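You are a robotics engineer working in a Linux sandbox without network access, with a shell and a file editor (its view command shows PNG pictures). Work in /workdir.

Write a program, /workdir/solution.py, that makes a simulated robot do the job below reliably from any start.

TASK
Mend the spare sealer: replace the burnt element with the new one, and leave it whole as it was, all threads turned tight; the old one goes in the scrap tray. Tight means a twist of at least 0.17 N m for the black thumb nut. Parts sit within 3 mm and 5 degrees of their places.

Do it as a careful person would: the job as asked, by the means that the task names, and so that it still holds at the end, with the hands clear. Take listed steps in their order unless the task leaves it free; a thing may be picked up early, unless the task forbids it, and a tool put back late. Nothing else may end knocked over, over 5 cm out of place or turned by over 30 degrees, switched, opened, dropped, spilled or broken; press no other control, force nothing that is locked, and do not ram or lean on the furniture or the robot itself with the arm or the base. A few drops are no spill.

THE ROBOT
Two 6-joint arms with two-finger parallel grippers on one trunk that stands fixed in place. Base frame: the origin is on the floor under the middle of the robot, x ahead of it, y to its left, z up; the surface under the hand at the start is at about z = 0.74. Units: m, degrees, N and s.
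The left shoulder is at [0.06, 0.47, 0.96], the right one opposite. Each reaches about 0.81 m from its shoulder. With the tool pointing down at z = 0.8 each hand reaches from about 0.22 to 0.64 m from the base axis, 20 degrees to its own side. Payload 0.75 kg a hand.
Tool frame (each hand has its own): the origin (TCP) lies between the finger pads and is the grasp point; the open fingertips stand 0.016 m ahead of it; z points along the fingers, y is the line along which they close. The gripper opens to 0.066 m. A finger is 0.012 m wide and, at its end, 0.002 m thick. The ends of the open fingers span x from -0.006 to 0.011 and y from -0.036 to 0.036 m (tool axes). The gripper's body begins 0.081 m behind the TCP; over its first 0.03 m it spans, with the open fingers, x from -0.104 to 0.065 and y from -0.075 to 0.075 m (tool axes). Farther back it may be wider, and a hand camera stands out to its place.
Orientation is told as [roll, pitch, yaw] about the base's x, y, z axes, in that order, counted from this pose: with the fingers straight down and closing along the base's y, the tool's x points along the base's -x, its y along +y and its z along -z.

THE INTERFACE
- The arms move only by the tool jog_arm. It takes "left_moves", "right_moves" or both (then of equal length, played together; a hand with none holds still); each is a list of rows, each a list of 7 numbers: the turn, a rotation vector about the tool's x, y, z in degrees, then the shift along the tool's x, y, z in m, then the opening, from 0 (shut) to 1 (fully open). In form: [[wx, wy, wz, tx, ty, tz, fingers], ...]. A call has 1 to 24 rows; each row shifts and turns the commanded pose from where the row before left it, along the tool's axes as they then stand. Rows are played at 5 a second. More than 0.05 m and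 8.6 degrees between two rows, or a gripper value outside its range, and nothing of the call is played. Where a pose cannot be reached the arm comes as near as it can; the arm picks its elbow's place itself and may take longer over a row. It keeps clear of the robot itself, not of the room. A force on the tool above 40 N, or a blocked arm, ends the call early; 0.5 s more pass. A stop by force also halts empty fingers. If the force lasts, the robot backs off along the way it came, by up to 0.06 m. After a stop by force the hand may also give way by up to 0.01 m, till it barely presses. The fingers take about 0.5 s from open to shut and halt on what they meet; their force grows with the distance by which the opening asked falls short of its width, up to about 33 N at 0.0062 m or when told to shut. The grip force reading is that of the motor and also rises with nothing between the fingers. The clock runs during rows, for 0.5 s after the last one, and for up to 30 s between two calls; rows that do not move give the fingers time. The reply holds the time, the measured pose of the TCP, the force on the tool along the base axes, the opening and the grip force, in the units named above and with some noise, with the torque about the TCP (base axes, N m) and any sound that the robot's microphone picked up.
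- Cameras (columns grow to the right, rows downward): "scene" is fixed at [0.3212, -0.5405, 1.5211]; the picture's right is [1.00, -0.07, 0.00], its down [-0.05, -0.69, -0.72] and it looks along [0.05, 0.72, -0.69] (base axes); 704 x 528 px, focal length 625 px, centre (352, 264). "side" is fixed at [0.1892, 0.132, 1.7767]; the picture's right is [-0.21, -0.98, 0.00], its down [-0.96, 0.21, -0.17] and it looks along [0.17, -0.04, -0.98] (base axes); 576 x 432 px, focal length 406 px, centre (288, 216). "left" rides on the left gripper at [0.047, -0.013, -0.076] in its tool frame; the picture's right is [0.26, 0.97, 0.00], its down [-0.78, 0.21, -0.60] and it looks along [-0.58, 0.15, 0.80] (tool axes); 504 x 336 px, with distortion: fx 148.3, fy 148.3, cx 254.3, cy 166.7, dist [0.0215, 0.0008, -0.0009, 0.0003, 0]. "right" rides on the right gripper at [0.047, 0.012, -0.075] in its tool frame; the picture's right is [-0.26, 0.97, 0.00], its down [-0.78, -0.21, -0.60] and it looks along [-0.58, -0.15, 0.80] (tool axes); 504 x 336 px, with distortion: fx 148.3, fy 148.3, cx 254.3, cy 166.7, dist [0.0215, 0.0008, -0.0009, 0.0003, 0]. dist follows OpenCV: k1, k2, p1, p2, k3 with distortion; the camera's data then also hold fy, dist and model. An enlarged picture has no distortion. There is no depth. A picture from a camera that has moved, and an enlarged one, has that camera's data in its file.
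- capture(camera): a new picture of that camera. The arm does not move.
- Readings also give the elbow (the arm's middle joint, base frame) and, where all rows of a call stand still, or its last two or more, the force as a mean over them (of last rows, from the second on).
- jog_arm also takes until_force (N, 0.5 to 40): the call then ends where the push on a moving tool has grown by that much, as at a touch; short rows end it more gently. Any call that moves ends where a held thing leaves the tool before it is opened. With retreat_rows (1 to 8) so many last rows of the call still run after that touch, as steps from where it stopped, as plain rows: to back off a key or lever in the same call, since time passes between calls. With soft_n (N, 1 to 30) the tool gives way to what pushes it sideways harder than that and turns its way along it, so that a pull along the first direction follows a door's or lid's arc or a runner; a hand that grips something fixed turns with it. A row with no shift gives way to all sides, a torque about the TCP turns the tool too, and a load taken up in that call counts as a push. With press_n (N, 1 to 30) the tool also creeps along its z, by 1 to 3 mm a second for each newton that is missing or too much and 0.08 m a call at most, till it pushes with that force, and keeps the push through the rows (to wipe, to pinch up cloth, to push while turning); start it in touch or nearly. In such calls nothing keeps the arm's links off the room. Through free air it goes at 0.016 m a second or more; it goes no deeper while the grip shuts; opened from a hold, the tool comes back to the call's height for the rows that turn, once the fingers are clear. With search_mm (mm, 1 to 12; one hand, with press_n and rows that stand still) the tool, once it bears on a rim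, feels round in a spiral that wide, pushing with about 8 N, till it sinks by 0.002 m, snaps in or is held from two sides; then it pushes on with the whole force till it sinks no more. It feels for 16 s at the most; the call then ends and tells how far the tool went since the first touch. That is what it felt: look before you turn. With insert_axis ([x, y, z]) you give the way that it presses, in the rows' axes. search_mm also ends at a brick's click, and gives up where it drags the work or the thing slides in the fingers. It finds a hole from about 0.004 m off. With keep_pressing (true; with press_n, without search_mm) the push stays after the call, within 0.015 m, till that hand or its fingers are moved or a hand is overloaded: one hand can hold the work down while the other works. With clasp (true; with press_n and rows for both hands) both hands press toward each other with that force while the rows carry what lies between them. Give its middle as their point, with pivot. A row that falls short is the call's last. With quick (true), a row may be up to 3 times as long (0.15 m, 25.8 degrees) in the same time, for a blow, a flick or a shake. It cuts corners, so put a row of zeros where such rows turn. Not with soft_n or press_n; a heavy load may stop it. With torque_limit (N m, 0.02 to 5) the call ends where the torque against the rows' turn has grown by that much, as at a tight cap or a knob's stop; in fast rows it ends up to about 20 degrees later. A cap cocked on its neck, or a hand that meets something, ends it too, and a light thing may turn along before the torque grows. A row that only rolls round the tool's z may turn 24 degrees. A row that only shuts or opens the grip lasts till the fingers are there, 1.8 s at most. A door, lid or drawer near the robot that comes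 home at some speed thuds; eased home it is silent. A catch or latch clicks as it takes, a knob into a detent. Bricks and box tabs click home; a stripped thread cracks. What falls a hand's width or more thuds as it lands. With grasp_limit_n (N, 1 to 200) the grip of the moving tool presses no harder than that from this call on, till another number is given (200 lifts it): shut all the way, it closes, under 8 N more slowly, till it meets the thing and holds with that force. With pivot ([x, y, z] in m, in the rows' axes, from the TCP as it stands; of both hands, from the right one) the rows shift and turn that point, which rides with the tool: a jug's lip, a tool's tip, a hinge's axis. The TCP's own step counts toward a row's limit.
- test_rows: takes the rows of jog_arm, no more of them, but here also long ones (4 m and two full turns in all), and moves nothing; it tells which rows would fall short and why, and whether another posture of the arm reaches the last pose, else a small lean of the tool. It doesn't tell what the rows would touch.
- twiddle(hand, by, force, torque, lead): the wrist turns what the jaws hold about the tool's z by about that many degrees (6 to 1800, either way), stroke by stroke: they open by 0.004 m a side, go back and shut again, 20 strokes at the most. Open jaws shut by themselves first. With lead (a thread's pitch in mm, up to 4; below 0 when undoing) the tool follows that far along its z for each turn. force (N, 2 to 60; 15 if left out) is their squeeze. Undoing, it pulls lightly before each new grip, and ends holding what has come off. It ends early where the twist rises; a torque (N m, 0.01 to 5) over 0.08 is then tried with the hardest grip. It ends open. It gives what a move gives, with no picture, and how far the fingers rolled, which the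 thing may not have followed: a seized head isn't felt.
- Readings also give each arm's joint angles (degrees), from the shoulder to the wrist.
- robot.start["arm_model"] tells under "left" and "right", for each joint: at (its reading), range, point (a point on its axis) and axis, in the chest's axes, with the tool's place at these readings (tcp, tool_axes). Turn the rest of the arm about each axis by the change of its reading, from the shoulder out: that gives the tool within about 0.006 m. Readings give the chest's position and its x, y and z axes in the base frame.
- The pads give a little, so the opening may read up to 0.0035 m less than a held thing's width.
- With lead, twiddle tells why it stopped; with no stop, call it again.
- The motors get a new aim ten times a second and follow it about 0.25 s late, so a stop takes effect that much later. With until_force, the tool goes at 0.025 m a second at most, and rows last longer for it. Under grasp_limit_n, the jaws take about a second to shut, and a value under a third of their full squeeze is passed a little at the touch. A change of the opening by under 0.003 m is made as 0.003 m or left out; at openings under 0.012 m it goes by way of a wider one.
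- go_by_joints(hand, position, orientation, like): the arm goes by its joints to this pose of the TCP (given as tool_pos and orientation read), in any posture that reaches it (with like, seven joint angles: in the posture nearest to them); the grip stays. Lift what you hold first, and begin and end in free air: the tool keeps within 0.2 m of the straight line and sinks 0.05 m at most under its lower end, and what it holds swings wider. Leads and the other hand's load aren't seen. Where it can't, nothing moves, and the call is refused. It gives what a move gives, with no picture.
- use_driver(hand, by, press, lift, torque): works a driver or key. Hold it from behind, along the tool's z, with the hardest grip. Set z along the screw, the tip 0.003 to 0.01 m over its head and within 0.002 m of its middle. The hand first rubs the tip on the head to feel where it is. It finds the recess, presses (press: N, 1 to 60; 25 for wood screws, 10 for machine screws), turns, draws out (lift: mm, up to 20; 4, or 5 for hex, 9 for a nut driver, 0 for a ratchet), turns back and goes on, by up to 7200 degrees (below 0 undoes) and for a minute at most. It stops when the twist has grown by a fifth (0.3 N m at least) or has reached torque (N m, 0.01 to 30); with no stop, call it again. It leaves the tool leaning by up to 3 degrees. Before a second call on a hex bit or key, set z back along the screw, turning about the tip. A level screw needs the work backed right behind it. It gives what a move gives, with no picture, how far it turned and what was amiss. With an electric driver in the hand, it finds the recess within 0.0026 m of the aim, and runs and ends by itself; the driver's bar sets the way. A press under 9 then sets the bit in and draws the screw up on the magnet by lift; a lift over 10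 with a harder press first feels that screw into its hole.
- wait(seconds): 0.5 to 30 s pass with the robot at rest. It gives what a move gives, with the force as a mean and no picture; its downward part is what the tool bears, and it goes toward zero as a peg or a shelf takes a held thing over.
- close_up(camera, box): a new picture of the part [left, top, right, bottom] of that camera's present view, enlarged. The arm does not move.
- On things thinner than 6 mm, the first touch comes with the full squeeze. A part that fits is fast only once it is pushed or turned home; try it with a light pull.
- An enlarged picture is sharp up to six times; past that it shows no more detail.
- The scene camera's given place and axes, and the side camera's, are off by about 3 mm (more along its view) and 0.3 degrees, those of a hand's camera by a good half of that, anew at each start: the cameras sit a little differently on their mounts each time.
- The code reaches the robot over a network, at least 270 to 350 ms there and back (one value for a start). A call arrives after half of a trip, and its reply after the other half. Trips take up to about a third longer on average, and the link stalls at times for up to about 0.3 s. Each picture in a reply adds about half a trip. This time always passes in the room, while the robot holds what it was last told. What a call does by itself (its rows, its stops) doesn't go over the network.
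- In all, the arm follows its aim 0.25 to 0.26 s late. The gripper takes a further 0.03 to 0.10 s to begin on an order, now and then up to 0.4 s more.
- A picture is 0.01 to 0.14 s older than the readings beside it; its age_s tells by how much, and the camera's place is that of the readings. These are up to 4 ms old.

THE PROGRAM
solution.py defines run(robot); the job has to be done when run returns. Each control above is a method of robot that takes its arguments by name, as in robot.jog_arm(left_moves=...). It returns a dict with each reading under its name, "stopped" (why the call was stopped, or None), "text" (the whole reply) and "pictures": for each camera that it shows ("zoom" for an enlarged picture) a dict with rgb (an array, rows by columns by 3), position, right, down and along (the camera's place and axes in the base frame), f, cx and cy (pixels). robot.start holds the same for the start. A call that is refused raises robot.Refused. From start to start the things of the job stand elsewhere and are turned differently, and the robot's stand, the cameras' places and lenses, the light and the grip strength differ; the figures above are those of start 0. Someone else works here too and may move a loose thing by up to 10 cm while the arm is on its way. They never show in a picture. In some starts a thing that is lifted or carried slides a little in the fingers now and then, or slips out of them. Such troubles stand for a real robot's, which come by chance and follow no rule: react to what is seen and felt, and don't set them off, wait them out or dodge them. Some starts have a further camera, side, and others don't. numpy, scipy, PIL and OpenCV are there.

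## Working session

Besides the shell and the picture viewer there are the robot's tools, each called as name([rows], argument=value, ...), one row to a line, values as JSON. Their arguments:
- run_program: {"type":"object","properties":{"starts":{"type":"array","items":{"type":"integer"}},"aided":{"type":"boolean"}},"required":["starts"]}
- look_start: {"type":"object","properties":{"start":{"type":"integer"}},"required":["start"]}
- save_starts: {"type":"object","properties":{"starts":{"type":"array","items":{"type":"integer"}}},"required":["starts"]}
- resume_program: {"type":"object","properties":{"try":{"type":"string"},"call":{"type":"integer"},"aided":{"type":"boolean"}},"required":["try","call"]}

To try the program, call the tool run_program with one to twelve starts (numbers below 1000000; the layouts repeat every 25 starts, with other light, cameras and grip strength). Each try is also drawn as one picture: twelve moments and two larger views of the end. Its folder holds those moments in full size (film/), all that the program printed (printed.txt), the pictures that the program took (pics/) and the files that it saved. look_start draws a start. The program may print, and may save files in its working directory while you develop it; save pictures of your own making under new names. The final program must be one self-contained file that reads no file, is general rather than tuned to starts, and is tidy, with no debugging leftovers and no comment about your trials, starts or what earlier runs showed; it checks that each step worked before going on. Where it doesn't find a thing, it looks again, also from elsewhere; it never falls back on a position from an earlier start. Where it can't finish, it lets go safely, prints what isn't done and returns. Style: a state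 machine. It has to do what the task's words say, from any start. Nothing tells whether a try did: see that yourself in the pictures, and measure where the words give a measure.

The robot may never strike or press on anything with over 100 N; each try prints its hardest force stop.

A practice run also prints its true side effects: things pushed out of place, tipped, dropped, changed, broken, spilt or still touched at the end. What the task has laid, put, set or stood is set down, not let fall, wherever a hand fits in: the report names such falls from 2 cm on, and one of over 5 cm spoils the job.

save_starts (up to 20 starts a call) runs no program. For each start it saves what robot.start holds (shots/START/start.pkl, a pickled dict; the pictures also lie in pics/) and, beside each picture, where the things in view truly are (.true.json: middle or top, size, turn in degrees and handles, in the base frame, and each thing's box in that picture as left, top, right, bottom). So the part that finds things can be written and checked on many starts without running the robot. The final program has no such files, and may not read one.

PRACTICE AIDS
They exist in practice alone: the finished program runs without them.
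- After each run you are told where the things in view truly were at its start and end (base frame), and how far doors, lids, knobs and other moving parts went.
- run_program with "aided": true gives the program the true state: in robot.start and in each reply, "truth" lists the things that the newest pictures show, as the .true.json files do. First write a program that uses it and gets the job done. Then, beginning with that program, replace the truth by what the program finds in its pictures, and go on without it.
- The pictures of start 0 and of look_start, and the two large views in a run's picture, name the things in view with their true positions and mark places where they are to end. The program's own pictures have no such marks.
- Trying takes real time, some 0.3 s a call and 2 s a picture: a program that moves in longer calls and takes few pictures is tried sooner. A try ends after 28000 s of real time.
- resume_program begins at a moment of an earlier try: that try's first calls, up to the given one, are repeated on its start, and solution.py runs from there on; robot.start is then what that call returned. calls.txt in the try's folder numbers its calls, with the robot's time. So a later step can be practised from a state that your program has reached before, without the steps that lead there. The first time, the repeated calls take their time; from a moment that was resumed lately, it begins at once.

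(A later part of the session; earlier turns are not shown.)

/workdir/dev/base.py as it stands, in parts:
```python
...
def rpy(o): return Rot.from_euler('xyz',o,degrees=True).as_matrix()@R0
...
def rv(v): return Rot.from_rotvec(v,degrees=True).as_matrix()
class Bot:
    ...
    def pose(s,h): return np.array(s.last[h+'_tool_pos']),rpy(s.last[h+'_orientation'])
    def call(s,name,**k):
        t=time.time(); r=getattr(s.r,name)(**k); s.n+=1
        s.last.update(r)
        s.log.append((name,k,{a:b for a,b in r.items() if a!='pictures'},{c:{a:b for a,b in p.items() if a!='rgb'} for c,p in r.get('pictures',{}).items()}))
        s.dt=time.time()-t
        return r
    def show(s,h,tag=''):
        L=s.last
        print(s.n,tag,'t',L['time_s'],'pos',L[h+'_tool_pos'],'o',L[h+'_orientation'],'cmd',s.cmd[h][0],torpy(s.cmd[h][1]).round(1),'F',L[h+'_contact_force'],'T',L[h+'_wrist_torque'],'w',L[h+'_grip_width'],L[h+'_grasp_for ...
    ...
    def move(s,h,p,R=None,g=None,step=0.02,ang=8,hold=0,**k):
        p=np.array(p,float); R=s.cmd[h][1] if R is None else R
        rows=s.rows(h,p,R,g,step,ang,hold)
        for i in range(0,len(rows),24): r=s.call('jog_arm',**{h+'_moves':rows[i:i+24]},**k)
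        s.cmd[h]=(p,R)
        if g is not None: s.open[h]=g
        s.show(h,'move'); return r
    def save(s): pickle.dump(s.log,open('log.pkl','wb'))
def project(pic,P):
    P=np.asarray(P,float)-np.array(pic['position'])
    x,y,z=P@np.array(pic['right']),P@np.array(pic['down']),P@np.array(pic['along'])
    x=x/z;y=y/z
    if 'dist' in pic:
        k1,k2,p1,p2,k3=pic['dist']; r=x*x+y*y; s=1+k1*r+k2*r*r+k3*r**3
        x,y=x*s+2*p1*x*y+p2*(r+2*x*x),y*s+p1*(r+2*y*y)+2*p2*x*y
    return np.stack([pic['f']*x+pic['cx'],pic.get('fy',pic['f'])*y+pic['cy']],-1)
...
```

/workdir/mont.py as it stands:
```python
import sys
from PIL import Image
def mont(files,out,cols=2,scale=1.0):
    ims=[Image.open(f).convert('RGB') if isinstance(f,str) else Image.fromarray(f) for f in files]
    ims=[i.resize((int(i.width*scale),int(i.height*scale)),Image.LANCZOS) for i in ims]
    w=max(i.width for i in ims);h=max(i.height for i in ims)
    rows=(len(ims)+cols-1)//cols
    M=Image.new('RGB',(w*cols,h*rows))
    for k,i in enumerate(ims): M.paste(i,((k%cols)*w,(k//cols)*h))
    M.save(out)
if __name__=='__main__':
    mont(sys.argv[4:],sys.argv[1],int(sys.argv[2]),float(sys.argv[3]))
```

View /tmp/a.png

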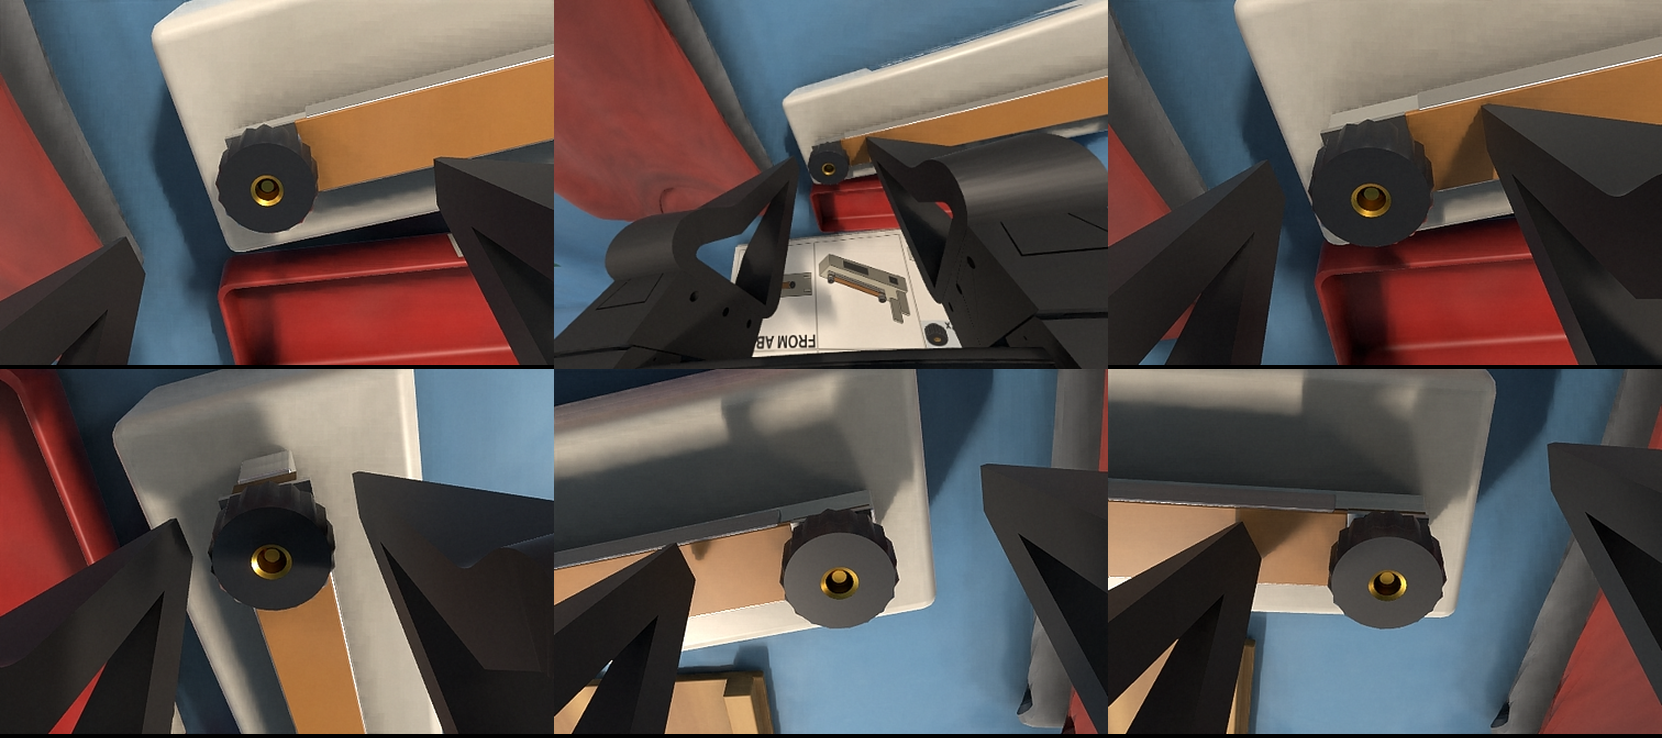

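View /tmp/b.png

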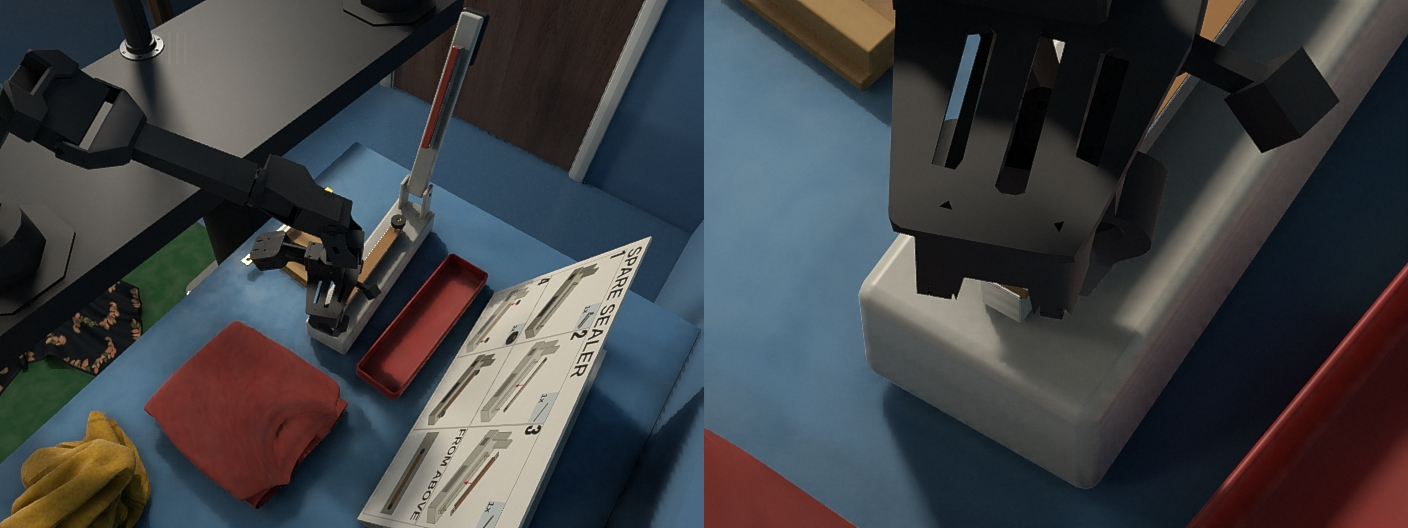

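```bash
cd /workdir; cat > dev/e4.py <<'EOF'
def run(robot):
    b=Bot(robot)
    b.move('left',[0.22,b.cmd['left'][0][1],1.05],rpy([0,0,0]))
    b.move('left',[0.22,0.4,1.05],rpy([0,0,0]))
    h='right'; R=rpy([0,0,90])
    p=np.array([0.48,-0.12,0.88])
    b.move(h,p+[0,0,0.1],R)
    b.move(h,p,R)
    b.show=lambda h,tag='': print(b.n,b.last['time_s'],'cmd',((b.cmd[h][0]-p)*1000).round(1),'pos',((b.pose(h)[0]-p)*1000).round(1),b.last[h+'_orientation'],'F',b.last[h+'_contact_force'],b.last[h+'_wrist_torque'],b.last[h+'_joint angles'])
    for i in range(2): b.call('wait',seconds=1); b.show(h,'wait')
    rad=np.array([0.42,0.35,0]); rad/=np.linalg.norm(rad); tan=np.array([-rad[1],rad[0],0]); z=np.array([0,0,1.])
    for name,d in(('tan',tan),('rad',rad),('z',z)):
        print(name,d)
        for s in [1,2,3,4,5,6,6,5,4,3,2,1,0,-1,-2,-3,-10,0]:
            b.move(h,p+d*s/1000)
    b.save()
EOF
cat dev/base.py dev/e4.py > solution.py
```

```text
(no output)
```

run_program(starts=[4])

```text
start 4: the program ran to its end; ended at 70 s after 60 calls; force stops 0; side effects: none; picture: runs/006_start4/film.png
truly, at the start (base frame, m): spare sealer middle [0.476, -0.075, 0.796], turned -80.0 degrees; new element middle [0.297, -0.095, 0.758], turned -89.0 degrees; jaw cover middle [0.48, -0.1, 0.802], turned -80.0 degrees; black thumb nut middle [0.463, -0.002, 0.814], turned -80.0 degrees; black thumb nut middle [0.497, -0.199, 0.814], turned -80.0 degrees; scrap tray top [0.593, -0.093, 0.744], turned -87.0 degrees; spare sealer arm middle [0.441, 0.122, 0.985], turned to 115.0 degrees (shut 0.0, open 115.0); strip rest middle [0.341, -0.095, 0.748], turned -89.0 degrees; folded red t-shirt middle [0.486, -0.375, 0.771], turned -86.0 degrees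; folded grey t-shirt middle [0.483, -0.372, 0.75], turned -88.0 degrees; scrap tray middle [0.593, -0.093, 0.753], turned -87.0 degrees
truly, at the end (base frame, m): spare sealer middle [0.476, -0.075, 0.796], turned -80.0 degrees; new element middle [0.297, -0.095, 0.758], turned -89.0 degrees; jaw cover middle [0.48, -0.1, 0.802], turned -80.0 degrees; black thumb nut middle [0.463, -0.002, 0.814], turned -80.0 degrees; black thumb nut middle [0.497, -0.199, 0.814], turned -80.0 degrees; scrap tray top [0.593, -0.093, 0.744], turned -87.0 degrees; scrap tray middle [0.593, -0.093, 0.753], turned -87.0 degrees; strip rest middle [0.341, -0.095, 0.748], turned -89.0 degrees; spare sealer arm middle [0.441, 0.122, 0.985], turned to 115.0 degrees (shut 0.0, open 115.0); folded red t-shirt middle [0.486, -0.375, 0.771], turned -86.0 degrees; folded grey t-shirt middle [0.483, -0.372, 0.75], turned -88.0 degrees; sealer leaflet middle [0.768, -0.163, 0.873], turned -82.0 degrees
truly, parts that move: spare sealer arm turns from 0 (shut) to 115 (open) degrees: 115 at the start, 115 to 115 on the way, 115 at the end
 56.0, -0.3, 80.2, -50.5]
44 53.9 cmd [0. 0. 2.] pos [ 1.  -3.4  0.8] [0.3, 0.5, 90.0] F [-12.0, -11.1, -1.3] [0.11, -0.11, 0.12] [39.5, 44.2, 0.0, 56.0, -0.3, 80.4, -50.4]
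45 54.9 cmd [0. 0. 3.] pos [ 1.  -3.4  0.8] [0.3, 0.5, 90.0] F [-8.5, -7.0, -1.3] [0.03, -0.07, 0.09] [39.5, 44.2, 0.0, 56.0, -0.3, 80.4, -50.5]
46 55.9 cmd [0. 0. 4.] pos [ 0.6 -4.   0.7] [0.4, 0.6, 90.0] F [-9.0, -8.6, -2.0] [0.05, -0.09, 0.1] [39.5, 44.2, 0.0, 56.0, -0.3, 80.6, -50.5]
47 56.9 cmd [0. 0. 5.] pos [ 0.8 -3.5  2.7] [0.4, 0.6, 90.0] F [-11.2, -9.6, -2.4] [0.05, -0.08, 0.1] [39.5, 44.2, 0.0, 55.6, -0.3, 80.9, -50.4]
48 58.0 cmd [0. 0. 6.] pos [ 0.8 -3.5  2.7] [0.4, 0.6, 90.0] F [-6.3, -6.8, -1.5] [0.02, -0.06, 0.11] [39.5, 44.2, 0.0, 55.6, -0.3, 80.9, -50.4]
49 59.0 cmd [0. 0. 6.] pos [ 0.8 -3.5  2.7] [0.4, 0.6, 90.0] F [-6.6, -5.3, -1.7] [0.01, -0.06, 0.13] [39.5, 44.2, 0.0, 55.6, -0.3, 80.9, -50.4]
50 60.0 cmd [0. 0. 5.] pos [ 0.8 -3.5  2.7] [0.4, 0.6, 90.0] F [-4.9, -4.0, 0.4] [-0.08, 0.09, 0.07] [39.5, 44.2, 0.0, 55.6, -0.3, 80.9, -50.4]
51 61.0 cmd [0. 0. 4.] pos [ 1.2 -3.3  3.3] [0.3, 0.5, 90.0] F [-12.3, -11.6, -1.5] [0.06, -0.13, 0.14] [39.5, 44.2, 0.0, 55.5, -0.3, 80.9, -50.4]
52 62.1 cmd [0. 0. 3.] pos [ 1.5 -3.   3.3] [0.2, 0.5, 90.0] F [-5.6, -5.5, 0.8] [-0.09, 0.04, 0.14] [39.5, 44.2, 0.0, 55.5, -0.3, 80.8, -50.4]
53 63.1 cmd [0. 0. 2.] pos [ 1.7 -2.9  3.3] [0.1, 0.4, 90.0] F [-7.8, -7.0, 0.2] [-0.09, 0.08, 0.16] [39.6, 44.2, 0.0, 55.5, -0.3, 80.7, -50.4]
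54 64.1 cmd [0. 0. 1.] pos [ 2.4 -2.   3.2] [-0.1, 0.2, 90.0] F [0.2, -0.4, 2.3] [-0.12, 0.11, 0.13] [39.6, 44.2, 0.0, 55.5, -0.3, 80.4, -50.4]
55 65.1 cmd [0. 0. 0.] pos [ 2.7 -1.8  3.2] [-0.2, 0.1, 90.0] F [-0.8, -1.5, 1.9] [-0.1, 0.11, 0.11] [39.6, 44.2, 0.0, 55.5, -0.3, 80.2, -50.4]
56 66.2 cmd [ 0.  0. -1.] pos [ 2.8 -1.9  2.3] [-0.2, 0.1, 90.0] F [-3.0, -2.8, 1.7] [-0.09, 0.09, 0.14] [39.6, 44.3, 0.0, 55.5, -0.3, 80.2, -50.4]
57 67.2 cmd [ 0.  0. -2.] pos [ 3.2 -1.5  1.6] [-0.2, 0.1, 90.0] F [-1.5, -2.8, 3.2] [-0.1, 0.1, 0.13] [39.6, 44.4, 0.0, 55.5, -0.3, 80.0, -50.4]
58 68.2 cmd [ 0.  0. -3.] pos [ 3.3 -1.7  0.4] [-0.2, 0.2, 90.0] F [-3.8, -4.0, 3.0] [-0.11, 0.07, 0.11] [39.6, 44.5, 0.0, 55.5, -0.3, 80.0, -50.4]
59 69.2 cmd [  0.   0. -10.] pos [ 3.5 -1.2 -5.4] [-0.3, 0.0, 90.0] F [3.1, 0.2, 3.3] [-0.08, 0.06, 0.12] [39.6, 44.7, 0.0, 56.3, -0.3, 78.9, -50.5]
60 70.2 cmd [0. 0. 0.] pos [ 0.3 -3.9 -5.6] [0.6, 0.8, 90.0] F [-7.0, -5.7, -2.7] [0.05, -0.11, 0.13] [39.6, 44.7, 0.0, 56.3, -0.3, 80.0, -50.4]
```

```bash
cd /workdir; for D in $(ls -d runs/* | tail -1); do echo $D; cat $D/printed.txt | tail -n +5 | cut -c1-330; done
```

```text
runs/006_start4
5 13.2 cmd [0. 0. 0.] pos [ 4.1 -0.3  4.6] [-0.4, 0.0, 89.6] F [1.5, 1.6, 4.3] [-0.11, 0.1, -0.09] [39.6, 44.5, 0.0, 54.7, -0.3, 80.5, -50.0]
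6 15.0 cmd [0. 0. 0.] pos [ 4.1 -0.3  4.6] [-0.4, 0.0, 89.6] F [1.3, 0.1, 3.8] [-0.09, 0.12, -0.07] [39.6, 44.5, 0.0, 54.7, -0.3, 80.5, -50.0]
tan [-0.6402  0.7682  0.    ]
7 16.0 cmd [-0.6  0.8  0. ] pos [ 4.1 -0.3  4.6] [-0.4, 0.0, 89.6] F [1.9, 1.1, 3.2] [-0.12, 0.12, -0.09] [39.6, 44.5, 0.0, 54.7, -0.3, 80.5, -50.0]
8 17.1 cmd [-1.3  1.5  0. ] pos [ 3.1 -0.4  2.6] [-0.3, 0.1, 89.6] F [1.9, 0.9, 2.8] [-0.06, 0.05, -0.01] [39.6, 44.5, 0.0, 55.1, -0.3, 80.3, -50.0]
9 18.1 cmd [-1.9  2.3  0. ] pos [2.  0.9 2.7] [-0.3, 0.1, 89.8] F [1.1, 0.7, 2.2] [0.0, -0.06, 0.01] [39.8, 44.5, 0.0, 55.1, -0.3, 80.3, -50.0]
10 19.1 cmd [-2.6  3.1  0. ] pos [1.8 1.2 2.7] [-0.3, 0.1, 89.8] F [0.7, -0.1, 2.4] [0.05, -0.08, 0.06] [39.9, 44.5, 0.0, 55.1, -0.3, 80.3, -50.0]
11 20.1 cmd [-3.2  3.8  0. ] pos [1.7 1.6 2.4] [-0.3, 0.1, 89.9] F [2.4, 1.5, 3.8] [-0.08, 0.09, 0.09] [39.9, 44.5, 0.0, 55.2, -0.3, 80.3, -50.0]
12 21.1 cmd [-3.8  4.6  0. ] pos [0.3 3.2 2.7] [-0.3, 0.1, 90.0] F [1.8, -0.4, 2.6] [0.03, -0.07, 0.14] [40.1, 44.5, 0.0, 55.2, -0.3, 80.3, -49.9]
13 22.2 cmd [-3.8  4.6  0. ] pos [0.3 3.3 2.7] [-0.3, 0.1, 90.1] F [0.8, -1.0, 1.6] [0.0, -0.08, 0.12] [40.1, 44.5, 0.0, 55.2, -0.3, 80.3, -49.9]
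14 23.2 cmd [-3.2  3.8  0. ] pos [0.3 3.3 2.7] [-0.3, 0.1, 90.1] F [0.3, 0.1, 2.1] [0.02, -0.05, 0.08] [40.1, 44.5, 0.0, 55.2, -0.3, 80.3, -49.9]
15 24.2 cmd [-2.6  3.1  0. ] pos [0.3 3.3 2.7] [-0.3, 0.1, 90.1] F [2.3, 1.1, 3.4] [-0.08, 0.1, 0.03] [40.1, 44.5, 0.0, 55.1, -0.3, 80.3, -49.9]
16 25.2 cmd [-1.9  2.3  0. ] pos [0.3 3.3 2.7] [-0.3, 0.1, 90.1] F [1.8, 1.6, 3.1] [-0.08, 0.1, 0.06] [40.1, 44.5, 0.0, 55.1, -0.3, 80.3, -49.9]
17 26.3 cmd [-1.3  1.5  0. ] pos [0.3 3.3 2.7] [-0.3, 0.1, 90.1] F [2.6, 0.8, 3.5] [-0.13, 0.1, -0.01] [40.1, 44.5, 0.0, 55.1, -0.3, 80.3, -49.9]
18 27.3 cmd [-0.6  0.8  0. ] pos [0.3 3.3 2.7] [-0.3, 0.1, 90.1] F [0.1, -0.8, 2.3] [0.06, -0.08, -0.03] [40.1, 44.5, 0.0, 55.1, -0.3, 80.3, -49.9]
19 28.3 cmd [0. 0. 0.] pos [0.3 3.3 2.7] [-0.3, 0.1, 90.1] F [2.0, 2.0, 4.7] [-0.08, 0.08, -0.07] [40.1, 44.5, 0.0, 55.1, -0.3, 80.3, -49.9]
20 29.3 cmd [ 0.6 -0.8  0. ] pos [0.9 2.7 2.4] [-0.3, 0.1, 90.0] F [1.0, 2.8, 2.1] [-0.07, 0.09, -0.11] [40.0, 44.5, 0.0, 55.1, -0.3, 80.3, -50.0]
21 30.4 cmd [ 1.3 -1.5  0. ] pos [0.8 0.8 0.4] [-0.1, 0.2, 90.0] F [4.8, 4.9, 2.4] [-0.12, 0.07, -0.11] [39.9, 44.5, 0.0, 55.5, -0.3, 80.1, -50.1]
22 31.4 cmd [ 1.9 -2.3  0. ] pos [ 1.4 -0.1  0.5] [-0.1, 0.2, 90.0] F [-5.9, -3.3, 1.7] [0.08, -0.1, -0.16] [39.8, 44.5, 0.0, 55.5, -0.3, 80.1, -50.2]
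23 32.4 cmd [ 6.4 -7.7  0. ] pos [ 6.3 -5.7  0.3] [-0.1, 0.2, 90.0] F [2.3, 3.0, 1.9] [0.02, -0.08, -0.13] [39.0, 44.5, 0.0, 55.5, -0.3, 80.1, -50.9]
24 33.4 cmd [0. 0. 0.] pos [ 3.7 -2.5  0.2] [-0.1, 0.2, 90.1] F [5.7, 3.8, 2.7] [-0.02, -0.04, 0.13] [39.5, 44.5, 0.0, 55.6, -0.3, 80.1, -50.6]
rad [0.7682 0.6402 0.    ]
25 34.4 cmd [0.8 0.6 0. ] pos [ 3.3 -2.5  0.2] [0.0, 0.3, 90.0] F [-3.5, -4.8, 0.7] [0.05, -0.08, 0.14] [39.5, 44.5, 0.0, 55.6, -0.3, 80.2, -50.6]
26 35.5 cmd [1.5 1.3 0. ] pos [ 3.1 -2.6  0.1] [0.2, 0.4, 90.0] F [-12.2, -12.9, -1.5] [0.06, -0.1, 0.1] [39.5, 44.7, 0.0, 55.2, -0.3, 80.5, -50.5]
27 36.5 cmd [2.3 1.9 0. ] pos [ 3.7 -2.  -0.1] [0.2, 0.5, 90.0] F [-13.9, -12.5, -0.7] [0.09, -0.1, 0.16] [39.5, 45.0, 0.0, 54.7, -0.3, 80.8, -50.5]
28 37.5 cmd [3.1 2.6 0. ] pos [ 4.2 -1.5 -0.5] [0.2, 0.5, 90.0] F [-14.2, -12.4, -0.6] [0.06, -0.06, 0.11] [39.5, 45.2, 0.0, 54.3, -0.3, 81.0, -50.5]
29 38.5 cmd [3.8 3.2 0. ] pos [ 5.9  0.  -0.5] [0.2, 0.5, 90.0] F [-14.4, -11.9, -0.7] [0.09, -0.09, 0.12] [39.5, 45.8, 0.0, 53.3, -0.3, 81.4, -50.5]
30 39.5 cmd [4.6 3.8 0. ] pos [ 6.   0.  -0.5] [0.2, 0.5, 90.0] F [-14.6, -12.0, -0.8] [0.08, -0.14, 0.14] [39.5, 45.8, 0.0, 53.2, -0.3, 81.4, -50.5]
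31 40.6 cmd [4.6 3.8 0. ] pos [ 6.   0.  -0.5] [0.2, 0.5, 90.0] F [-14.2, -12.4, -0.1] [0.06, -0.09, 0.15] [39.5, 45.8, 0.0, 53.2, -0.3, 81.4, -50.5]
32 41.6 cmd [3.8 3.2 0. ] pos [ 6.   0.  -0.5] [0.2, 0.5, 90.0] F [-11.1, -9.7, -0.3] [-0.02, -0.01, 0.09] [39.5, 45.8, 0.0, 53.2, -0.3, 81.4, -50.5]
33 42.6 cmd [3.1 2.6 0. ] pos [ 6.4  0.4 -0.5] [0.0, 0.3, 90.0] F [5.9, 5.2, 2.4] [-0.12, 0.08, 0.14] [39.5, 45.8, 0.0, 53.3, -0.3, 81.2, -50.5]
34 43.6 cmd [2.3 1.9 0. ] pos [ 5.9  0.  -2.4] [0.1, 0.4, 90.0] F [8.9, 5.8, 1.3] [-0.1, 0.08, 0.13] [39.5, 45.8, 0.0, 53.6, -0.3, 81.0, -50.5]
35 44.7 cmd [1.5 1.3 0. ] pos [ 4.4 -0.8 -5.2] [0.3, 0.6, 90.0] F [9.9, 7.0, 1.2] [-0.08, 0.07, 0.1] [39.5, 45.8, 0.0, 54.2, -0.3, 80.7, -50.4]
36 45.7 cmd [0.8 0.6 0. ] pos [ 3.  -1.7 -8.2] [0.6, 0.8, 90.0] F [14.2, 9.8, -0.6] [-0.13, 0.09, 0.09] [39.6, 45.8, 0.0, 54.8, -0.3, 80.5, -50.4]
37 46.7 cmd [0. 0. 0.] pos [  2.3  -2.6 -10.7] [0.8, 1.0, 90.0] F [15.5, 12.3, -0.5] [-0.06, 0.09, 0.13] [39.5, 45.8, 0.0, 55.3, -0.3, 80.2, -50.5]
38 47.7 cmd [-0.8 -0.6  0. ] pos [  1.1  -3.2 -11.7] [0.9, 1.1, 90.0] F [16.9, 12.8, -1.6] [-0.07, 0.09, 0.11] [39.5, 45.6, 0.0, 55.7, -0.3, 80.0, -50.5]
39 48.8 cmd [-1.5 -1.3  0. ] pos [  0.4  -3.9 -11.5] [0.9, 1.1, 90.0] F [16.6, 12.3, -1.8] [-0.08, 0.07, 0.11] [39.5, 45.5, 0.0, 56.0, -0.3, 79.9, -50.5]
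40 49.8 cmd [-2.3 -1.9  0. ] pos [ -0.1  -4.6 -11.7] [1.0, 1.1, 90.0] F [16.5, 12.4, -1.9] [-0.12, 0.06, 0.12] [39.5, 45.3, 0.0, 56.4, -0.3, 79.8, -50.5]
41 50.8 cmd [-7.7 -6.4  0. ] pos [ -5.4  -8.8 -10.9] [0.9, 1.0, 90.0] F [14.1, 11.5, -1.9] [-0.09, 0.07, 0.12] [39.5, 43.4, 0.0, 59.7, -0.3, 78.2, -50.5]
42 51.8 cmd [0. 0. 0.] pos [ 0.6 -3.9 -0.7] [0.2, 0.4, 90.0] F [-13.0, -12.4, -0.7] [0.05, -0.08, 0.09] [39.5, 44.0, 0.0, 56.5, -0.3, 79.9, -50.5]
z [0. 0. 1.]
43 52.9 cmd [0. 0. 1.] pos [ 1.3 -3.1  0.4] [0.2, 0.4, 90.0] F [-11.5, -11.0, -1.0] [0.06, -0.09, 0.12] [39.5, 44.2, 0.0, 56.0, -0.3, 80.2, -50.5]
44 53.9 cmd [0. 0. 2.] pos [ 1.  -3.4  0.8] [0.3, 0.5, 90.0] F [-12.0, -11.1, -1.3] [0.11, -0.11, 0.12] [39.5, 44.2, 0.0, 56.0, -0.3, 80.4, -50.4]
45 54.9 cmd [0. 0. 3.] pos [ 1.  -3.4  0.8] [0.3, 0.5, 90.0] F [-8.5, -7.0, -1.3] [0.03, -0.07, 0.09] [39.5, 44.2, 0.0, 56.0, -0.3, 80.4, -50.5]
46 55.9 cmd [0. 0. 4.] pos [ 0.6 -4.   0.7] [0.4, 0.6, 90.0] F [-9.0, -8.6, -2.0] [0.05, -0.09, 0.1] [39.5, 44.2, 0.0, 56.0, -0.3, 80.6, -50.5]
47 56.9 cmd [0. 0. 5.] pos [ 0.8 -3.5  2.7] [0.4, 0.6, 90.0] F [-11.2, -9.6, -2.4] [0.05, -0.08, 0.1] [39.5, 44.2, 0.0, 55.6, -0.3, 80.9, -50.4]
48 58.0 cmd [0. 0. 6.] pos [ 0.8 -3.5  2.7] [0.4, 0.6, 90.0] F [-6.3, -6.8, -1.5] [0.02, -0.06, 0.11] [39.5, 44.2, 0.0, 55.6, -0.3, 80.9, -50.4]
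49 59.0 cmd [0. 0. 6.] pos [ 0.8 -3.5  2.7] [0.4, 0.6, 90.0] F [-6.6, -5.3, -1.7] [0.01, -0.06, 0.13] [39.5, 44.2, 0.0, 55.6, -0.3, 80.9, -50.4]
50 60.0 cmd [0. 0. 5.] pos [ 0.8 -3.5  2.7] [0.4, 0.6, 90.0] F [-4.9, -4.0, 0.4] [-0.08, 0.09, 0.07] [39.5, 44.2, 0.0, 55.6, -0.3, 80.9, -50.4]
51 61.0 cmd [0. 0. 4.] pos [ 1.2 -3.3  3.3] [0.3, 0.5, 90.0] F [-12.3, -11.6, -1.5] [0.06, -0.13, 0.14] [39.5, 44.2, 0.0, 55.5, -0.3, 80.9, -50.4]
52 62.1 cmd [0. 0. 3.] pos [ 1.5 -3.   3.3] [0.2, 0.5, 90.0] F [-5.6, -5.5, 0.8] [-0.09, 0.04, 0.14] [39.5, 44.2, 0.0, 55.5, -0.3, 80.8, -50.4]
53 63.1 cmd [0. 0. 2.] pos [ 1.7 -2.9  3.3] [0.1, 0.4, 90.0] F [-7.8, -7.0, 0.2] [-0.09, 0.08, 0.16] [39.6, 44.2, 0.0, 55.5, -0.3, 80.7, -50.4]
54 64.1 cmd [0. 0. 1.] pos [ 2.4 -2.   3.2] [-0.1, 0.2, 90.0] F [0.2, -0.4, 2.3] [-0.12, 0.11, 0.13] [39.6, 44.2, 0.0, 55.5, -0.3, 80.4, -50.4]
55 65.1 cmd [0. 0. 0.] pos [ 2.7 -1.8  3.2] [-0.2, 0.1, 90.0] F [-0.8, -1.5, 1.9] [-0.1, 0.11, 0.11] [39.6, 44.2, 0.0, 55.5, -0.3, 80.2, -50.4]
56 66.2 cmd [ 0.  0. -1.] pos [ 2.8 -1.9  2.3] [-0.2, 0.1, 90.0] F [-3.0, -2.8, 1.7] [-0.09, 0.09, 0.14] [39.6, 44.3, 0.0, 55.5, -0.3, 80.2, -50.4]
57 67.2 cmd [ 0.  0. -2.] pos [ 3.2 -1.5  1.6] [-0.2, 0.1, 90.0] F [-1.5, -2.8, 3.2] [-0.1, 0.1, 0.13] [39.6, 44.4, 0.0, 55.5, -0.3, 80.0, -50.4]
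58 68.2 cmd [ 0.  0. -3.] pos [ 3.3 -1.7  0.4] [-0.2, 0.2, 90.0] F [-3.8, -4.0, 3.0] [-0.11, 0.07, 0.11] [39.6, 44.5, 0.0, 55.5, -0.3, 80.0, -50.4]
59 69.2 cmd [  0.   0. -10.] pos [ 3.5 -1.2 -5.4] [-0.3, 0.0, 90.0] F [3.1, 0.2, 3.3] [-0.08, 0.06, 0.12] [39.6, 44.7, 0.0, 56.3, -0.3, 78.9, -50.5]
60 70.2 cmd [0. 0. 0.] pos [ 0.3 -3.9 -5.6] [0.6, 0.8, 90.0] F [-7.0, -5.7, -2.7] [0.05, -0.11, 0.13] [39.6, 44.7, 0.0, 56.3, -0.3, 80.0, -50.4]
```

```bash
cd /workdir; cat > dev/kin.py <<'EOF'
class Kin:
    """Six-joint model of one arm, from robot.start["arm_model"]."""
    def __init__(self, start, hand):
        m = start["arm_model"][hand]
        use = [i for i, a in enumerate(m["axis"]) if np.linalg.norm(a) > 0.5]
        self.use = use
        chest, axes = np.array(start["chest position"]), np.array(start["chest axes"]).T
        self.at = np.array(m["at"])[use]
        self.range = np.array(m["range"])[use]
        self.point = np.array(m["point"])[use] @ axes.T + chest
        self.axis = np.array(m["axis"])[use] @ axes.T
        self.axis /= np.linalg.norm(self.axis, axis=1)[:, None]
        self.tcp = axes @ np.array(m["tcp"]) + chest
        self.rot = Rot.from_matrix(axes @ np.array(m["tool_axes"]).T).as_matrix()
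    def fk(self, q, jac=False):
        R, t = np.eye(3), np.zeros(3)
        ax, pt = [], []
        for a, p, d in zip(self.axis, self.point, np.radians(q - self.at)):
            ax.append(R @ a); pt.append(R @ p + t)
            Q = cv2.Rodrigues(a * d)[0]
            t = t + R @ (p - Q @ p); R = R @ Q
        p = R @ self.tcp + t
        if not jac: return p, R @ self.rot
        ax, pt = np.array(ax), np.array(pt)
        return p, R @ self.rot, np.vstack([np.cross(ax, p - pt).T, ax.T]), pt
    def ik(self, p, R, q):
        q = np.array(q, float)
        for _ in range(40):
            p1, R1, J, _ = self.fk(q, True)
            e = np.r_[p - p1, cv2.Rodrigues(R @ R1.T)[0].ravel()]
            if np.abs(e).max() < 1e-6: break
            d = np.degrees(np.linalg.solve(J.T @ J + 1e-6 * np.eye(6), J.T @ e))
            q += d * min(1, 15 / np.abs(d).max())
        return q, np.abs(e).max() < 1e-4
EOF
cat > an1.py <<'EOF'
exec(open('dev/base.py').read()); exec(open('dev/kin.py').read())
st=pickle.load(open('shots/4/start.pkl','rb'))
h='right';K=Kin(st,h)
L=pickle.load(open('runs/006_start4/log.pkl','rb'))
p,R=np.array(st[h+'_tool_pos']),rpy(st[h+'_orientation']); qc=K.at
for n,k,r,_ in L:
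    for row in k.get(h+'_moves',[]):
        p=p+R@np.array(row[3:6]); R=R@rv(row[:3]); qc,ok=K.ik(p,R,qc)
    q=np.array(r[h+'_joint angles'])[K.use]
    pm,Rm=np.array(r[h+'_tool_pos']),rpy(r[h+'_orientation'])
    p1,R1,J,_=K.fk(q,True)
    q2,_=K.ik(pm,Rm,q)
    tau=J.T@np.r_[r[h+'_contact_force'],r[h+'_wrist_torque']]
    print(((p1-pm)*1000).round(1),'q',q2.round(2),'cmd-q',(qc-q2).round(2),'tau',tau.round(2))
EOF
python3 an1.py
```

```text
[ 0.3  0.1 -0.1] q [38.1  -2.67 87.67  0.03 96.17 37.97] cmd-q [-0.01  0.06 -0.03 -0.03 -0.   -0.08] tau [ 0.2   0.42  0.09  0.11 -0.26  0.03]
[ 0.3  0.2 -0.1] q [38.09 -2.68 87.68  0.03 96.17 37.96] cmd-q [ 0.    0.07 -0.04 -0.03 -0.   -0.07] tau [ 0.03  0.18  0.05  0.02 -0.13  0.01]
[0.1 0.7 0.2] q [ 39.53  43.88  37.76  -0.22  98.94 -49.73] cmd-q [ 0.28 -0.43  0.54  0.19 -0.66 -0.49] tau [-0.32  2.99  4.92 -0.11  3.95  0.12]
[ 0.4  0.3 -0.4] q [ 39.57  44.35  54.9   -0.23  80.54 -50.02] cmd-q [ 0.24 -0.3   1.48  0.2  -0.95 -0.19] tau [ 0.23 -2.25 -1.59  0.08 -0.31  0.07]
[ 0.5  0.4 -0.2] q [ 39.6   44.34  54.96  -0.3   80.42 -49.98] cmd-q [ 0.2  -0.29  1.43  0.26 -0.83 -0.24] tau [ 0.06 -2.38 -1.67  0.04 -0.29  0.09]
[ 0.5  0.4 -0.2] q [ 39.6   44.34  54.96  -0.3   80.42 -49.98] cmd-q [ 0.2  -0.29  1.43  0.26 -0.83 -0.24] tau [-0.48 -2.02 -1.24 -0.13 -0.07  0.07]
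[ 0.5  0.4 -0.2] q [ 39.6   44.34  54.96  -0.3   80.42 -49.98] cmd-q [ 0.31 -0.29  1.43  0.26 -0.83 -0.13] tau [-0.29 -1.75 -1.32 -0.08 -0.27  0.09]
[ 0.7 -0.2 -0.2] q [ 39.67  44.34  55.35  -0.31  80.18 -49.91] cmd-q [ 0.35 -0.29  1.03  0.27 -0.58 -0.1 ] tau [-0.29 -1.62 -1.26 -0.12 -0.33  0.01]
[ 0.6 -0.  -0.3] q [ 39.85  44.33  55.35  -0.31  80.19 -49.93] cmd-q [ 0.28 -0.28  1.03  0.27 -0.59  0.03] tau [-0.08 -1.35 -1.02 -0.07 -0.31 -0.01]
[ 0.2  0.4 -0.3] q [ 39.88  44.34  55.33  -0.31  80.2  -49.89] cmd-q [ 0.35 -0.28  1.05  0.27 -0.6   0.1 ] tau [-0.23 -1.45 -0.92 -0.13 -0.19 -0.06]
[-0.  -0.3 -0.6] q [ 39.92  44.4   55.27  -0.31  80.19 -49.95] cmd-q [ 0.41 -0.34  1.1   0.27 -0.59  0.27] tau [-0.12 -2.18 -1.71 -0.1  -0.44 -0.09]
[ 0.1 -0.4 -0.9] q [ 40.14  44.38  55.26  -0.31  80.23 -49.83] cmd-q [ 0.29 -0.31  1.11  0.27 -0.63  0.25] tau [-0.66 -1.59 -1.12 -0.34 -0.3  -0.14]
[ 0.1 -0.5 -0.9] q [ 40.15  44.39  55.23  -0.31  80.24 -49.92] cmd-q [ 0.29 -0.33  1.14  0.27 -0.64  0.34] tau [-0.58 -0.94 -0.53 -0.32 -0.06 -0.12]
[ 0.1 -0.5 -0.9] q [ 40.15  44.39  55.23  -0.31  80.24 -49.92] cmd-q [ 0.18 -0.33  1.14  0.27 -0.64  0.24] tau [ 0.02 -1.23 -0.75 -0.06 -0.11 -0.08]
[ 0.5 -0.2 -0.3] q [ 40.15  44.39  55.23  -0.31  80.24 -49.92] cmd-q [ 0.08 -0.34  1.15  0.27 -0.64  0.13] tau [-0.32 -1.93 -1.5  -0.13 -0.37 -0.03]
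[ 0.5 -0.2 -0.3] q [ 40.15  44.39  55.23  -0.31  80.24 -49.92] cmd-q [-0.03 -0.34  1.15  0.27 -0.65  0.03] tau [ 0.1  -1.76 -1.39  0.   -0.35 -0.06]
[ 0.5 -0.2 -0.3] q [ 40.15  44.39  55.23  -0.31  80.24 -49.92] cmd-q [-0.13 -0.34  1.15  0.27 -0.65 -0.08] tau [-0.59 -1.96 -1.5  -0.25 -0.34  0.01]
[ 0.5 -0.2 -0.3] q [ 40.15  44.39  55.23  -0.31  80.24 -49.92] cmd-q [-0.24 -0.34  1.15  0.27 -0.65 -0.18] tau [-0.4  -1.33 -0.67 -0.14 -0.01  0.03]
[ 0.5 -0.2 -0.3] q [ 40.15  44.39  55.23  -0.31  80.24 -49.92] cmd-q [-0.34 -0.34  1.15  0.27 -0.65 -0.29] tau [ 0.07 -2.69 -1.98  0.04 -0.45  0.07]
[ 0.5 -0.4 -0. ] q [ 40.06  44.43  55.23  -0.31  80.21 -49.91] cmd-q [-0.36 -0.37  1.16  0.27 -0.62 -0.41] tau [ 0.72 -1.24 -1.15  0.32 -0.4   0.11]
[ 0.4  0.1 -0.1] q [ 39.9   44.38  55.71  -0.26  80.   -50.08] cmd-q [-0.3  -0.32  0.67  0.22 -0.4  -0.34] tau [ 0.27 -1.73 -2.3   0.1  -1.23  0.11]
[ 0.4  0.3 -0.2] q [ 39.79  44.34  55.75  -0.26  79.99 -50.2 ] cmd-q [-0.29 -0.29  0.63  0.22 -0.39 -0.33] tau [ 0.51 -0.53  1.04  0.27  1.2   0.16]
[ 0.3 -0.  -0. ] q [ 39.01  44.41  55.66  -0.26  80.   -50.98] cmd-q [-0.25 -0.33  0.68  0.22 -0.39 -0.29] tau [ 0.36 -1.41 -1.56  0.16 -0.81  0.13]
[-0.4  0.2 -0.4] q [ 39.44  44.42  55.67  -0.26  79.99 -50.64] cmd-q [ 0.37 -0.36  0.71  0.22 -0.4   0.43] tau [-0.24 -2.04 -2.53 -0.2  -1.38 -0.13]
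[-0.3 -0.  -0.4] q [ 39.47  44.47  55.58  -0.27  80.17 -50.51] cmd-q [ 0.34 -0.15  0.32  0.24 -0.36  0.3 ] tau [-0.67 -0.02  1.15 -0.33  1.06 -0.14]
[ 0.2  0.4 -0.2] q [ 39.46  44.62  55.32  -0.22  80.5  -50.53] cmd-q [ 0.35 -0.04  0.09  0.18 -0.46  0.32] tau [-1.12  2.12  4.75 -0.46  3.4  -0.1 ]
[ 0.2  0.2 -0.3] q [ 39.49  44.91  54.82  -0.3   80.77 -50.48] cmd-q [ 0.31 -0.06  0.1   0.26 -0.51  0.27] tau [-0.3   1.75  4.75 -0.17  3.59 -0.16]
[0.3 0.2 0.3] q [ 39.5   45.12  54.51  -0.3   80.88 -50.48] cmd-q [ 0.31 -0.   -0.09  0.26 -0.38  0.26] tau [-0.2   1.75  4.79 -0.11  3.68 -0.11]
[ 0.2  0.  -0.3] q [ 39.51  45.73  53.36  -0.3   81.41 -50.47] cmd-q [ 0.3  -0.35  0.55  0.26 -0.68  0.26] tau [ 0.09  1.77  4.7  -0.01  3.6  -0.12]
[0.4 0.3 0.2] q [ 39.5   45.76  53.32  -0.3   81.43 -50.48] cmd-q [ 0.31 -0.1   0.08  0.26 -0.46  0.26] tau [ 0.14  1.8   4.74 -0.04  3.61 -0.14]
[0.4 0.3 0.2] q [ 39.5   45.76  53.32  -0.3   81.43 -50.48] cmd-q [ 0.31 -0.1   0.08  0.26 -0.46  0.26] tau [-0.16  1.46  4.57 -0.14  3.66 -0.15]
[0.4 0.3 0.2] q [ 39.5   45.76  53.32  -0.3   81.43 -50.48] cmd-q [ 0.31 -0.37  0.59  0.26 -0.69  0.26] tau [-0.16  1.35  3.73 -0.12  2.95 -0.09]
[ 0.3  0.1 -0.3] q [ 39.5   45.64  53.53  -0.27  81.05 -50.49] cmd-q [ 0.31 -0.53  0.88  0.23 -0.55  0.27] tau [ 0.29 -1.82 -2.51 -0.02 -1.43 -0.14]
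[0.3 0.1 0. ] q [ 39.5   45.68  53.82  -0.28  80.86 -50.48] cmd-q [ 0.3  -0.84  1.1   0.25 -0.59  0.26] tau [-0.51 -1.46 -2.88 -0.28 -1.98 -0.13]
[ 0.6 -0.1 -0.3] q [ 39.55  45.63  54.46  -0.31  80.55 -50.42] cmd-q [ 0.26 -1.05  0.95  0.28 -0.51  0.21] tau [-0.38 -1.59 -3.29 -0.21 -2.31 -0.1 ]
[-0.1  0.3 -0.3] q [ 39.56  45.67  54.98  -0.27  80.36 -50.42] cmd-q [ 0.25 -1.35  0.92  0.24 -0.54  0.21] tau [-0.72 -1.04 -4.05 -0.36 -3.28 -0.09]
[ 0.2 -0.3 -0.4] q [ 39.54  45.76  55.29  -0.3   80.23 -50.43] cmd-q [ 0.27 -1.71  1.09  0.27 -0.64  0.21] tau [-0.05 -1.42 -4.84 -0.09 -3.85 -0.13]
[ 0.8 -0.2  0.5] q [ 39.58  45.6   55.79  -0.31  80.03 -50.38] cmd-q [ 0.23 -1.81  1.07  0.28 -0.66  0.17] tau [-0.35 -0.94 -4.9  -0.19 -4.12 -0.11]
[ 0.9 -0.  -0.3] q [ 39.57  45.33  56.25  -0.31  79.84 -50.39] cmd-q [ 0.24 -1.79  1.08  0.28 -0.68  0.18] tau [-0.45 -0.81 -4.73 -0.25 -4.02 -0.11]
[ 0.5 -0.1 -0.2] q [ 39.52  45.2   56.54  -0.25  79.76 -50.45] cmd-q [ 0.29 -1.91  1.26  0.22 -0.82  0.24] tau [-0.37 -0.74 -4.7  -0.26 -4.   -0.12]
[ 0.7 -0.1  0.2] q [ 39.53  43.34  59.85  -0.24  78.17 -50.44] cmd-q [ 0.28 -1.78  1.13  0.2  -0.68  0.23] tau [ 0.08 -0.52 -4.21 -0.07 -3.53 -0.12]
[ 0.7 -0.   0.6] q [ 39.52  43.93  56.75  -0.22  79.76 -50.47] cmd-q [ 0.29  0.12 -0.36  0.18 -0.17  0.25] tau [-0.63  1.72  4.67 -0.28  3.48 -0.09]
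[ 0.7 -0.3  0.2] q [ 39.54  44.15  56.13  -0.22  80.16 -50.45] cmd-q [ 0.27 -0.15  0.15  0.18 -0.42  0.24] tau [-0.53  1.7   4.2  -0.26  3.06 -0.12]
[ 0.4 -0.4 -0.2] q [ 39.54  44.15  56.05  -0.23  80.38 -50.45] cmd-q [ 0.27 -0.19  0.12  0.2  -0.48  0.24] tau [-0.4   1.85  4.35 -0.19  3.1  -0.12]
[ 0.4 -0.4 -0.2] q [ 39.54  44.15  56.05  -0.23  80.38 -50.45] cmd-q [ 0.27 -0.24  0.01  0.2  -0.32  0.24] tau [ 0.08  1.51  3.09 -0.03  2.12 -0.09]
[ 0.3 -0.3 -0.1] q [ 39.52  44.1   56.16  -0.25  80.46 -50.46] cmd-q [ 0.29 -0.24 -0.21  0.21 -0.25  0.25] tau [-0.41  1.97  3.62 -0.21  2.37 -0.1 ]
[ 0.7 -0.3 -0. ] q [ 39.55  44.14  55.71  -0.25  80.87 -50.44] cmd-q [ 0.26 -0.31  0.13  0.21 -0.51  0.22] tau [-0.07  2.35  4.31 -0.08  2.85 -0.1 ]
[ 0.7 -0.3 -0. ] q [ 39.55  44.14  55.71  -0.25  80.87 -50.44] cmd-q [ 0.26 -0.36  0.02  0.21 -0.35  0.22] tau [-0.57  1.47  2.68 -0.28  1.77 -0.11]
[ 0.7 -0.3 -0. ] q [ 39.55  44.14  55.71  -0.25  80.87 -50.44] cmd-q [ 0.26 -0.36  0.02  0.21 -0.35  0.22] tau [ 0.18  1.53  2.57 -0.03  1.63 -0.13]
[ 0.7 -0.3 -0. ] q [ 39.55  44.14  55.71  -0.25  80.87 -50.44] cmd-q [ 0.26 -0.31  0.13  0.21 -0.51  0.22] tau [ 0.08  0.39  1.59 -0.01  1.38 -0.07]
[ 0.6 -0.2 -0.1] q [ 39.53  44.09  55.67  -0.23  80.81 -50.46] cmd-q [ 0.28 -0.23  0.28  0.2  -0.6   0.24] tau [-0.49  1.97  4.52 -0.28  3.23 -0.14]
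[ 0.6 -0.3 -0.1] q [ 39.56  44.13  55.6   -0.3   80.77 -50.42] cmd-q [ 0.25 -0.22  0.46  0.26 -0.72  0.2 ] tau [-0.24  0.25  1.81 -0.2   1.65 -0.14]
[ 0.   0.6 -0.1] q [ 39.55  44.06  55.73  -0.28  80.57 -50.43] cmd-q [ 0.26 -0.1   0.44  0.25 -0.67  0.22] tau [-0.08  0.81  2.68 -0.13  2.21 -0.16]
[ 0.1  0.3 -0. ] q [ 39.57  44.1   55.68  -0.26  80.3  -50.42] cmd-q [ 0.24 -0.09  0.6   0.22 -0.56  0.21] tau [-0.11 -1.09 -0.49 -0.13  0.18 -0.13]
[ 0.4  0.6 -0. ] q [ 39.56  44.07  55.74  -0.24  80.13 -50.43] cmd-q [ 0.25 -0.01  0.64  0.21 -0.54  0.22] tau [-0.25 -0.77 -0.02 -0.15  0.46 -0.11]
[ 0.2  0.6 -0.1] q [ 39.54  44.11  55.83  -0.24  79.99 -50.44] cmd-q [ 0.27 -0.01  0.66  0.21 -0.56  0.23] tau [ 0.   -0.49  0.65 -0.08  0.94 -0.14]
[ 0.2  0.5 -0.3] q [ 39.55  44.29  55.63  -0.24  80.01 -50.44] cmd-q [ 0.26 -0.14  0.96  0.21 -0.73  0.22] tau [-0.53 -1.38 -0.07 -0.27  0.73 -0.13]
[-0.   0.6 -0.1] q [ 39.55  44.39  55.68  -0.32  79.93 -50.42] cmd-q [ 0.25 -0.19  1.01  0.29 -0.8   0.21] tau [-0.26 -1.08  0.62 -0.19  1.22 -0.11]
[-0.2  0.1 -0.3] q [ 39.55  44.61  56.4   -0.23  78.79 -50.44] cmd-q [ 0.26 -0.05  0.99  0.2  -0.71  0.22] tau [-0.88 -1.93 -1.52 -0.41 -0.41 -0.12]
[ 0.   0.4 -0.1] q [ 39.56  44.62  56.42  -0.27  79.96 -50.41] cmd-q [ 0.25 -0.57 -0.04  0.24 -0.37  0.2 ] tau [ 0.16  2.13  2.99 -0.04  1.68 -0.13]
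```

```bash
cd /workdir; cat > dev/off.py <<'EOF'
import json,glob,os,sys
from PIL import Image
exec(open('/workdir/dev/base.py').read()); exec(open('/workdir/dev/kin.py').read())
def load(path):
    d=json.load(open(path.replace('.png','.json'))); d={k:(np.array(v) if isinstance(v,list) else v) for k,v in d.items()}
    d['rgb']=np.array(Image.open(path).convert('RGB')); return d
def ray(pic,uv):
    d=np.array([(uv[0]-pic['cx'])/pic['f'],(uv[1]-pic['cy'])/pic['f'],1])
    return np.array([pic['right'],pic['down'],pic['along']]).T@d
def ortho(pic,o,ex,ey,xr,yr,res):
    xs=np.arange(xr[0],xr[1],res); ys=np.arange(yr[1],yr[0],-res)
    X,Y=np.meshgrid(xs,ys); P=o+X[...,None]*ex+Y[...,None]*ey
    uv=project(pic,P).astype(np.float32)-0.5
    return cv2.remap(pic['rgb'],uv[...,0],uv[...,1],cv2.INTER_CUBIC)
def grid(img,xr,yr,res,step=0.01):
    img=img.copy()
    for x in np.arange(np.ceil(xr[0]/step)*step,xr[1],step):
        i=int(round((x-xr[0])/res)); cv2.line(img,(i,0),(i,img.shape[0]),(0,255,0),1) if 0 else None
        img[::6,min(i,img.shape[1]-1)]=(0,255,0); cv2.putText(img,'%d'%round(x*1000),(i+2,12),0,0.4,(255,255,0))
    for y in np.arange(np.ceil(yr[0]/step)*step,yr[1],step):
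        j=int(round((yr[1]-y)/res)); img[min(j,img.shape[0]-1),::6]=(0,255,0); cv2.putText(img,'%d'%round(y*1000),(2,j-2),0,0.4,(255,255,0))
    return img
EOF
cat > an2.py <<'EOF'
exec(open('dev/off.py').read())
P='runs/004_start9/pics/'
a,b=load(P+'009_zoom.png'),load(P+'010_zoom.png')
# nut top centres picked by eye (montage was scaled by 1.2)
def onplane(p,uv,z):
    d=ray(p,uv); return p['position']+d*(z-p['position'][2])/d[2]
H=onplane(a,((1345-844)/1.2,264/1.2),0.821); F=onplane(b,(429/1.2,(862-633)/1.2),0.821)
print(H,F,np.linalg.norm(H-F))
u=(F-H)/np.linalg.norm(F-H); v=np.array([-u[1],u[0],0]); o=(H+F)/2; o[2]=0.74; z=np.array([0,0,1.])
res=0.00015
ims=[]
for pic,xr in((a,(-0.19,-0.07)),(b,(0.02,0.14))):
  for y,yr in((-0.036,(-0.005,0.07)),(-0.007,(0.03,0.105))):
    ims.append(grid(ortho(pic,o+y*v,u,z,xr,yr,res),xr,yr,res))
from mont import mont
mont(ims,'/tmp/a.png',2)
EOF
python3 an2.py
```

```text
[0.4671 0.2239 0.821 ] [0.5086 0.0262 0.821 ] 0.20195494452338256
```

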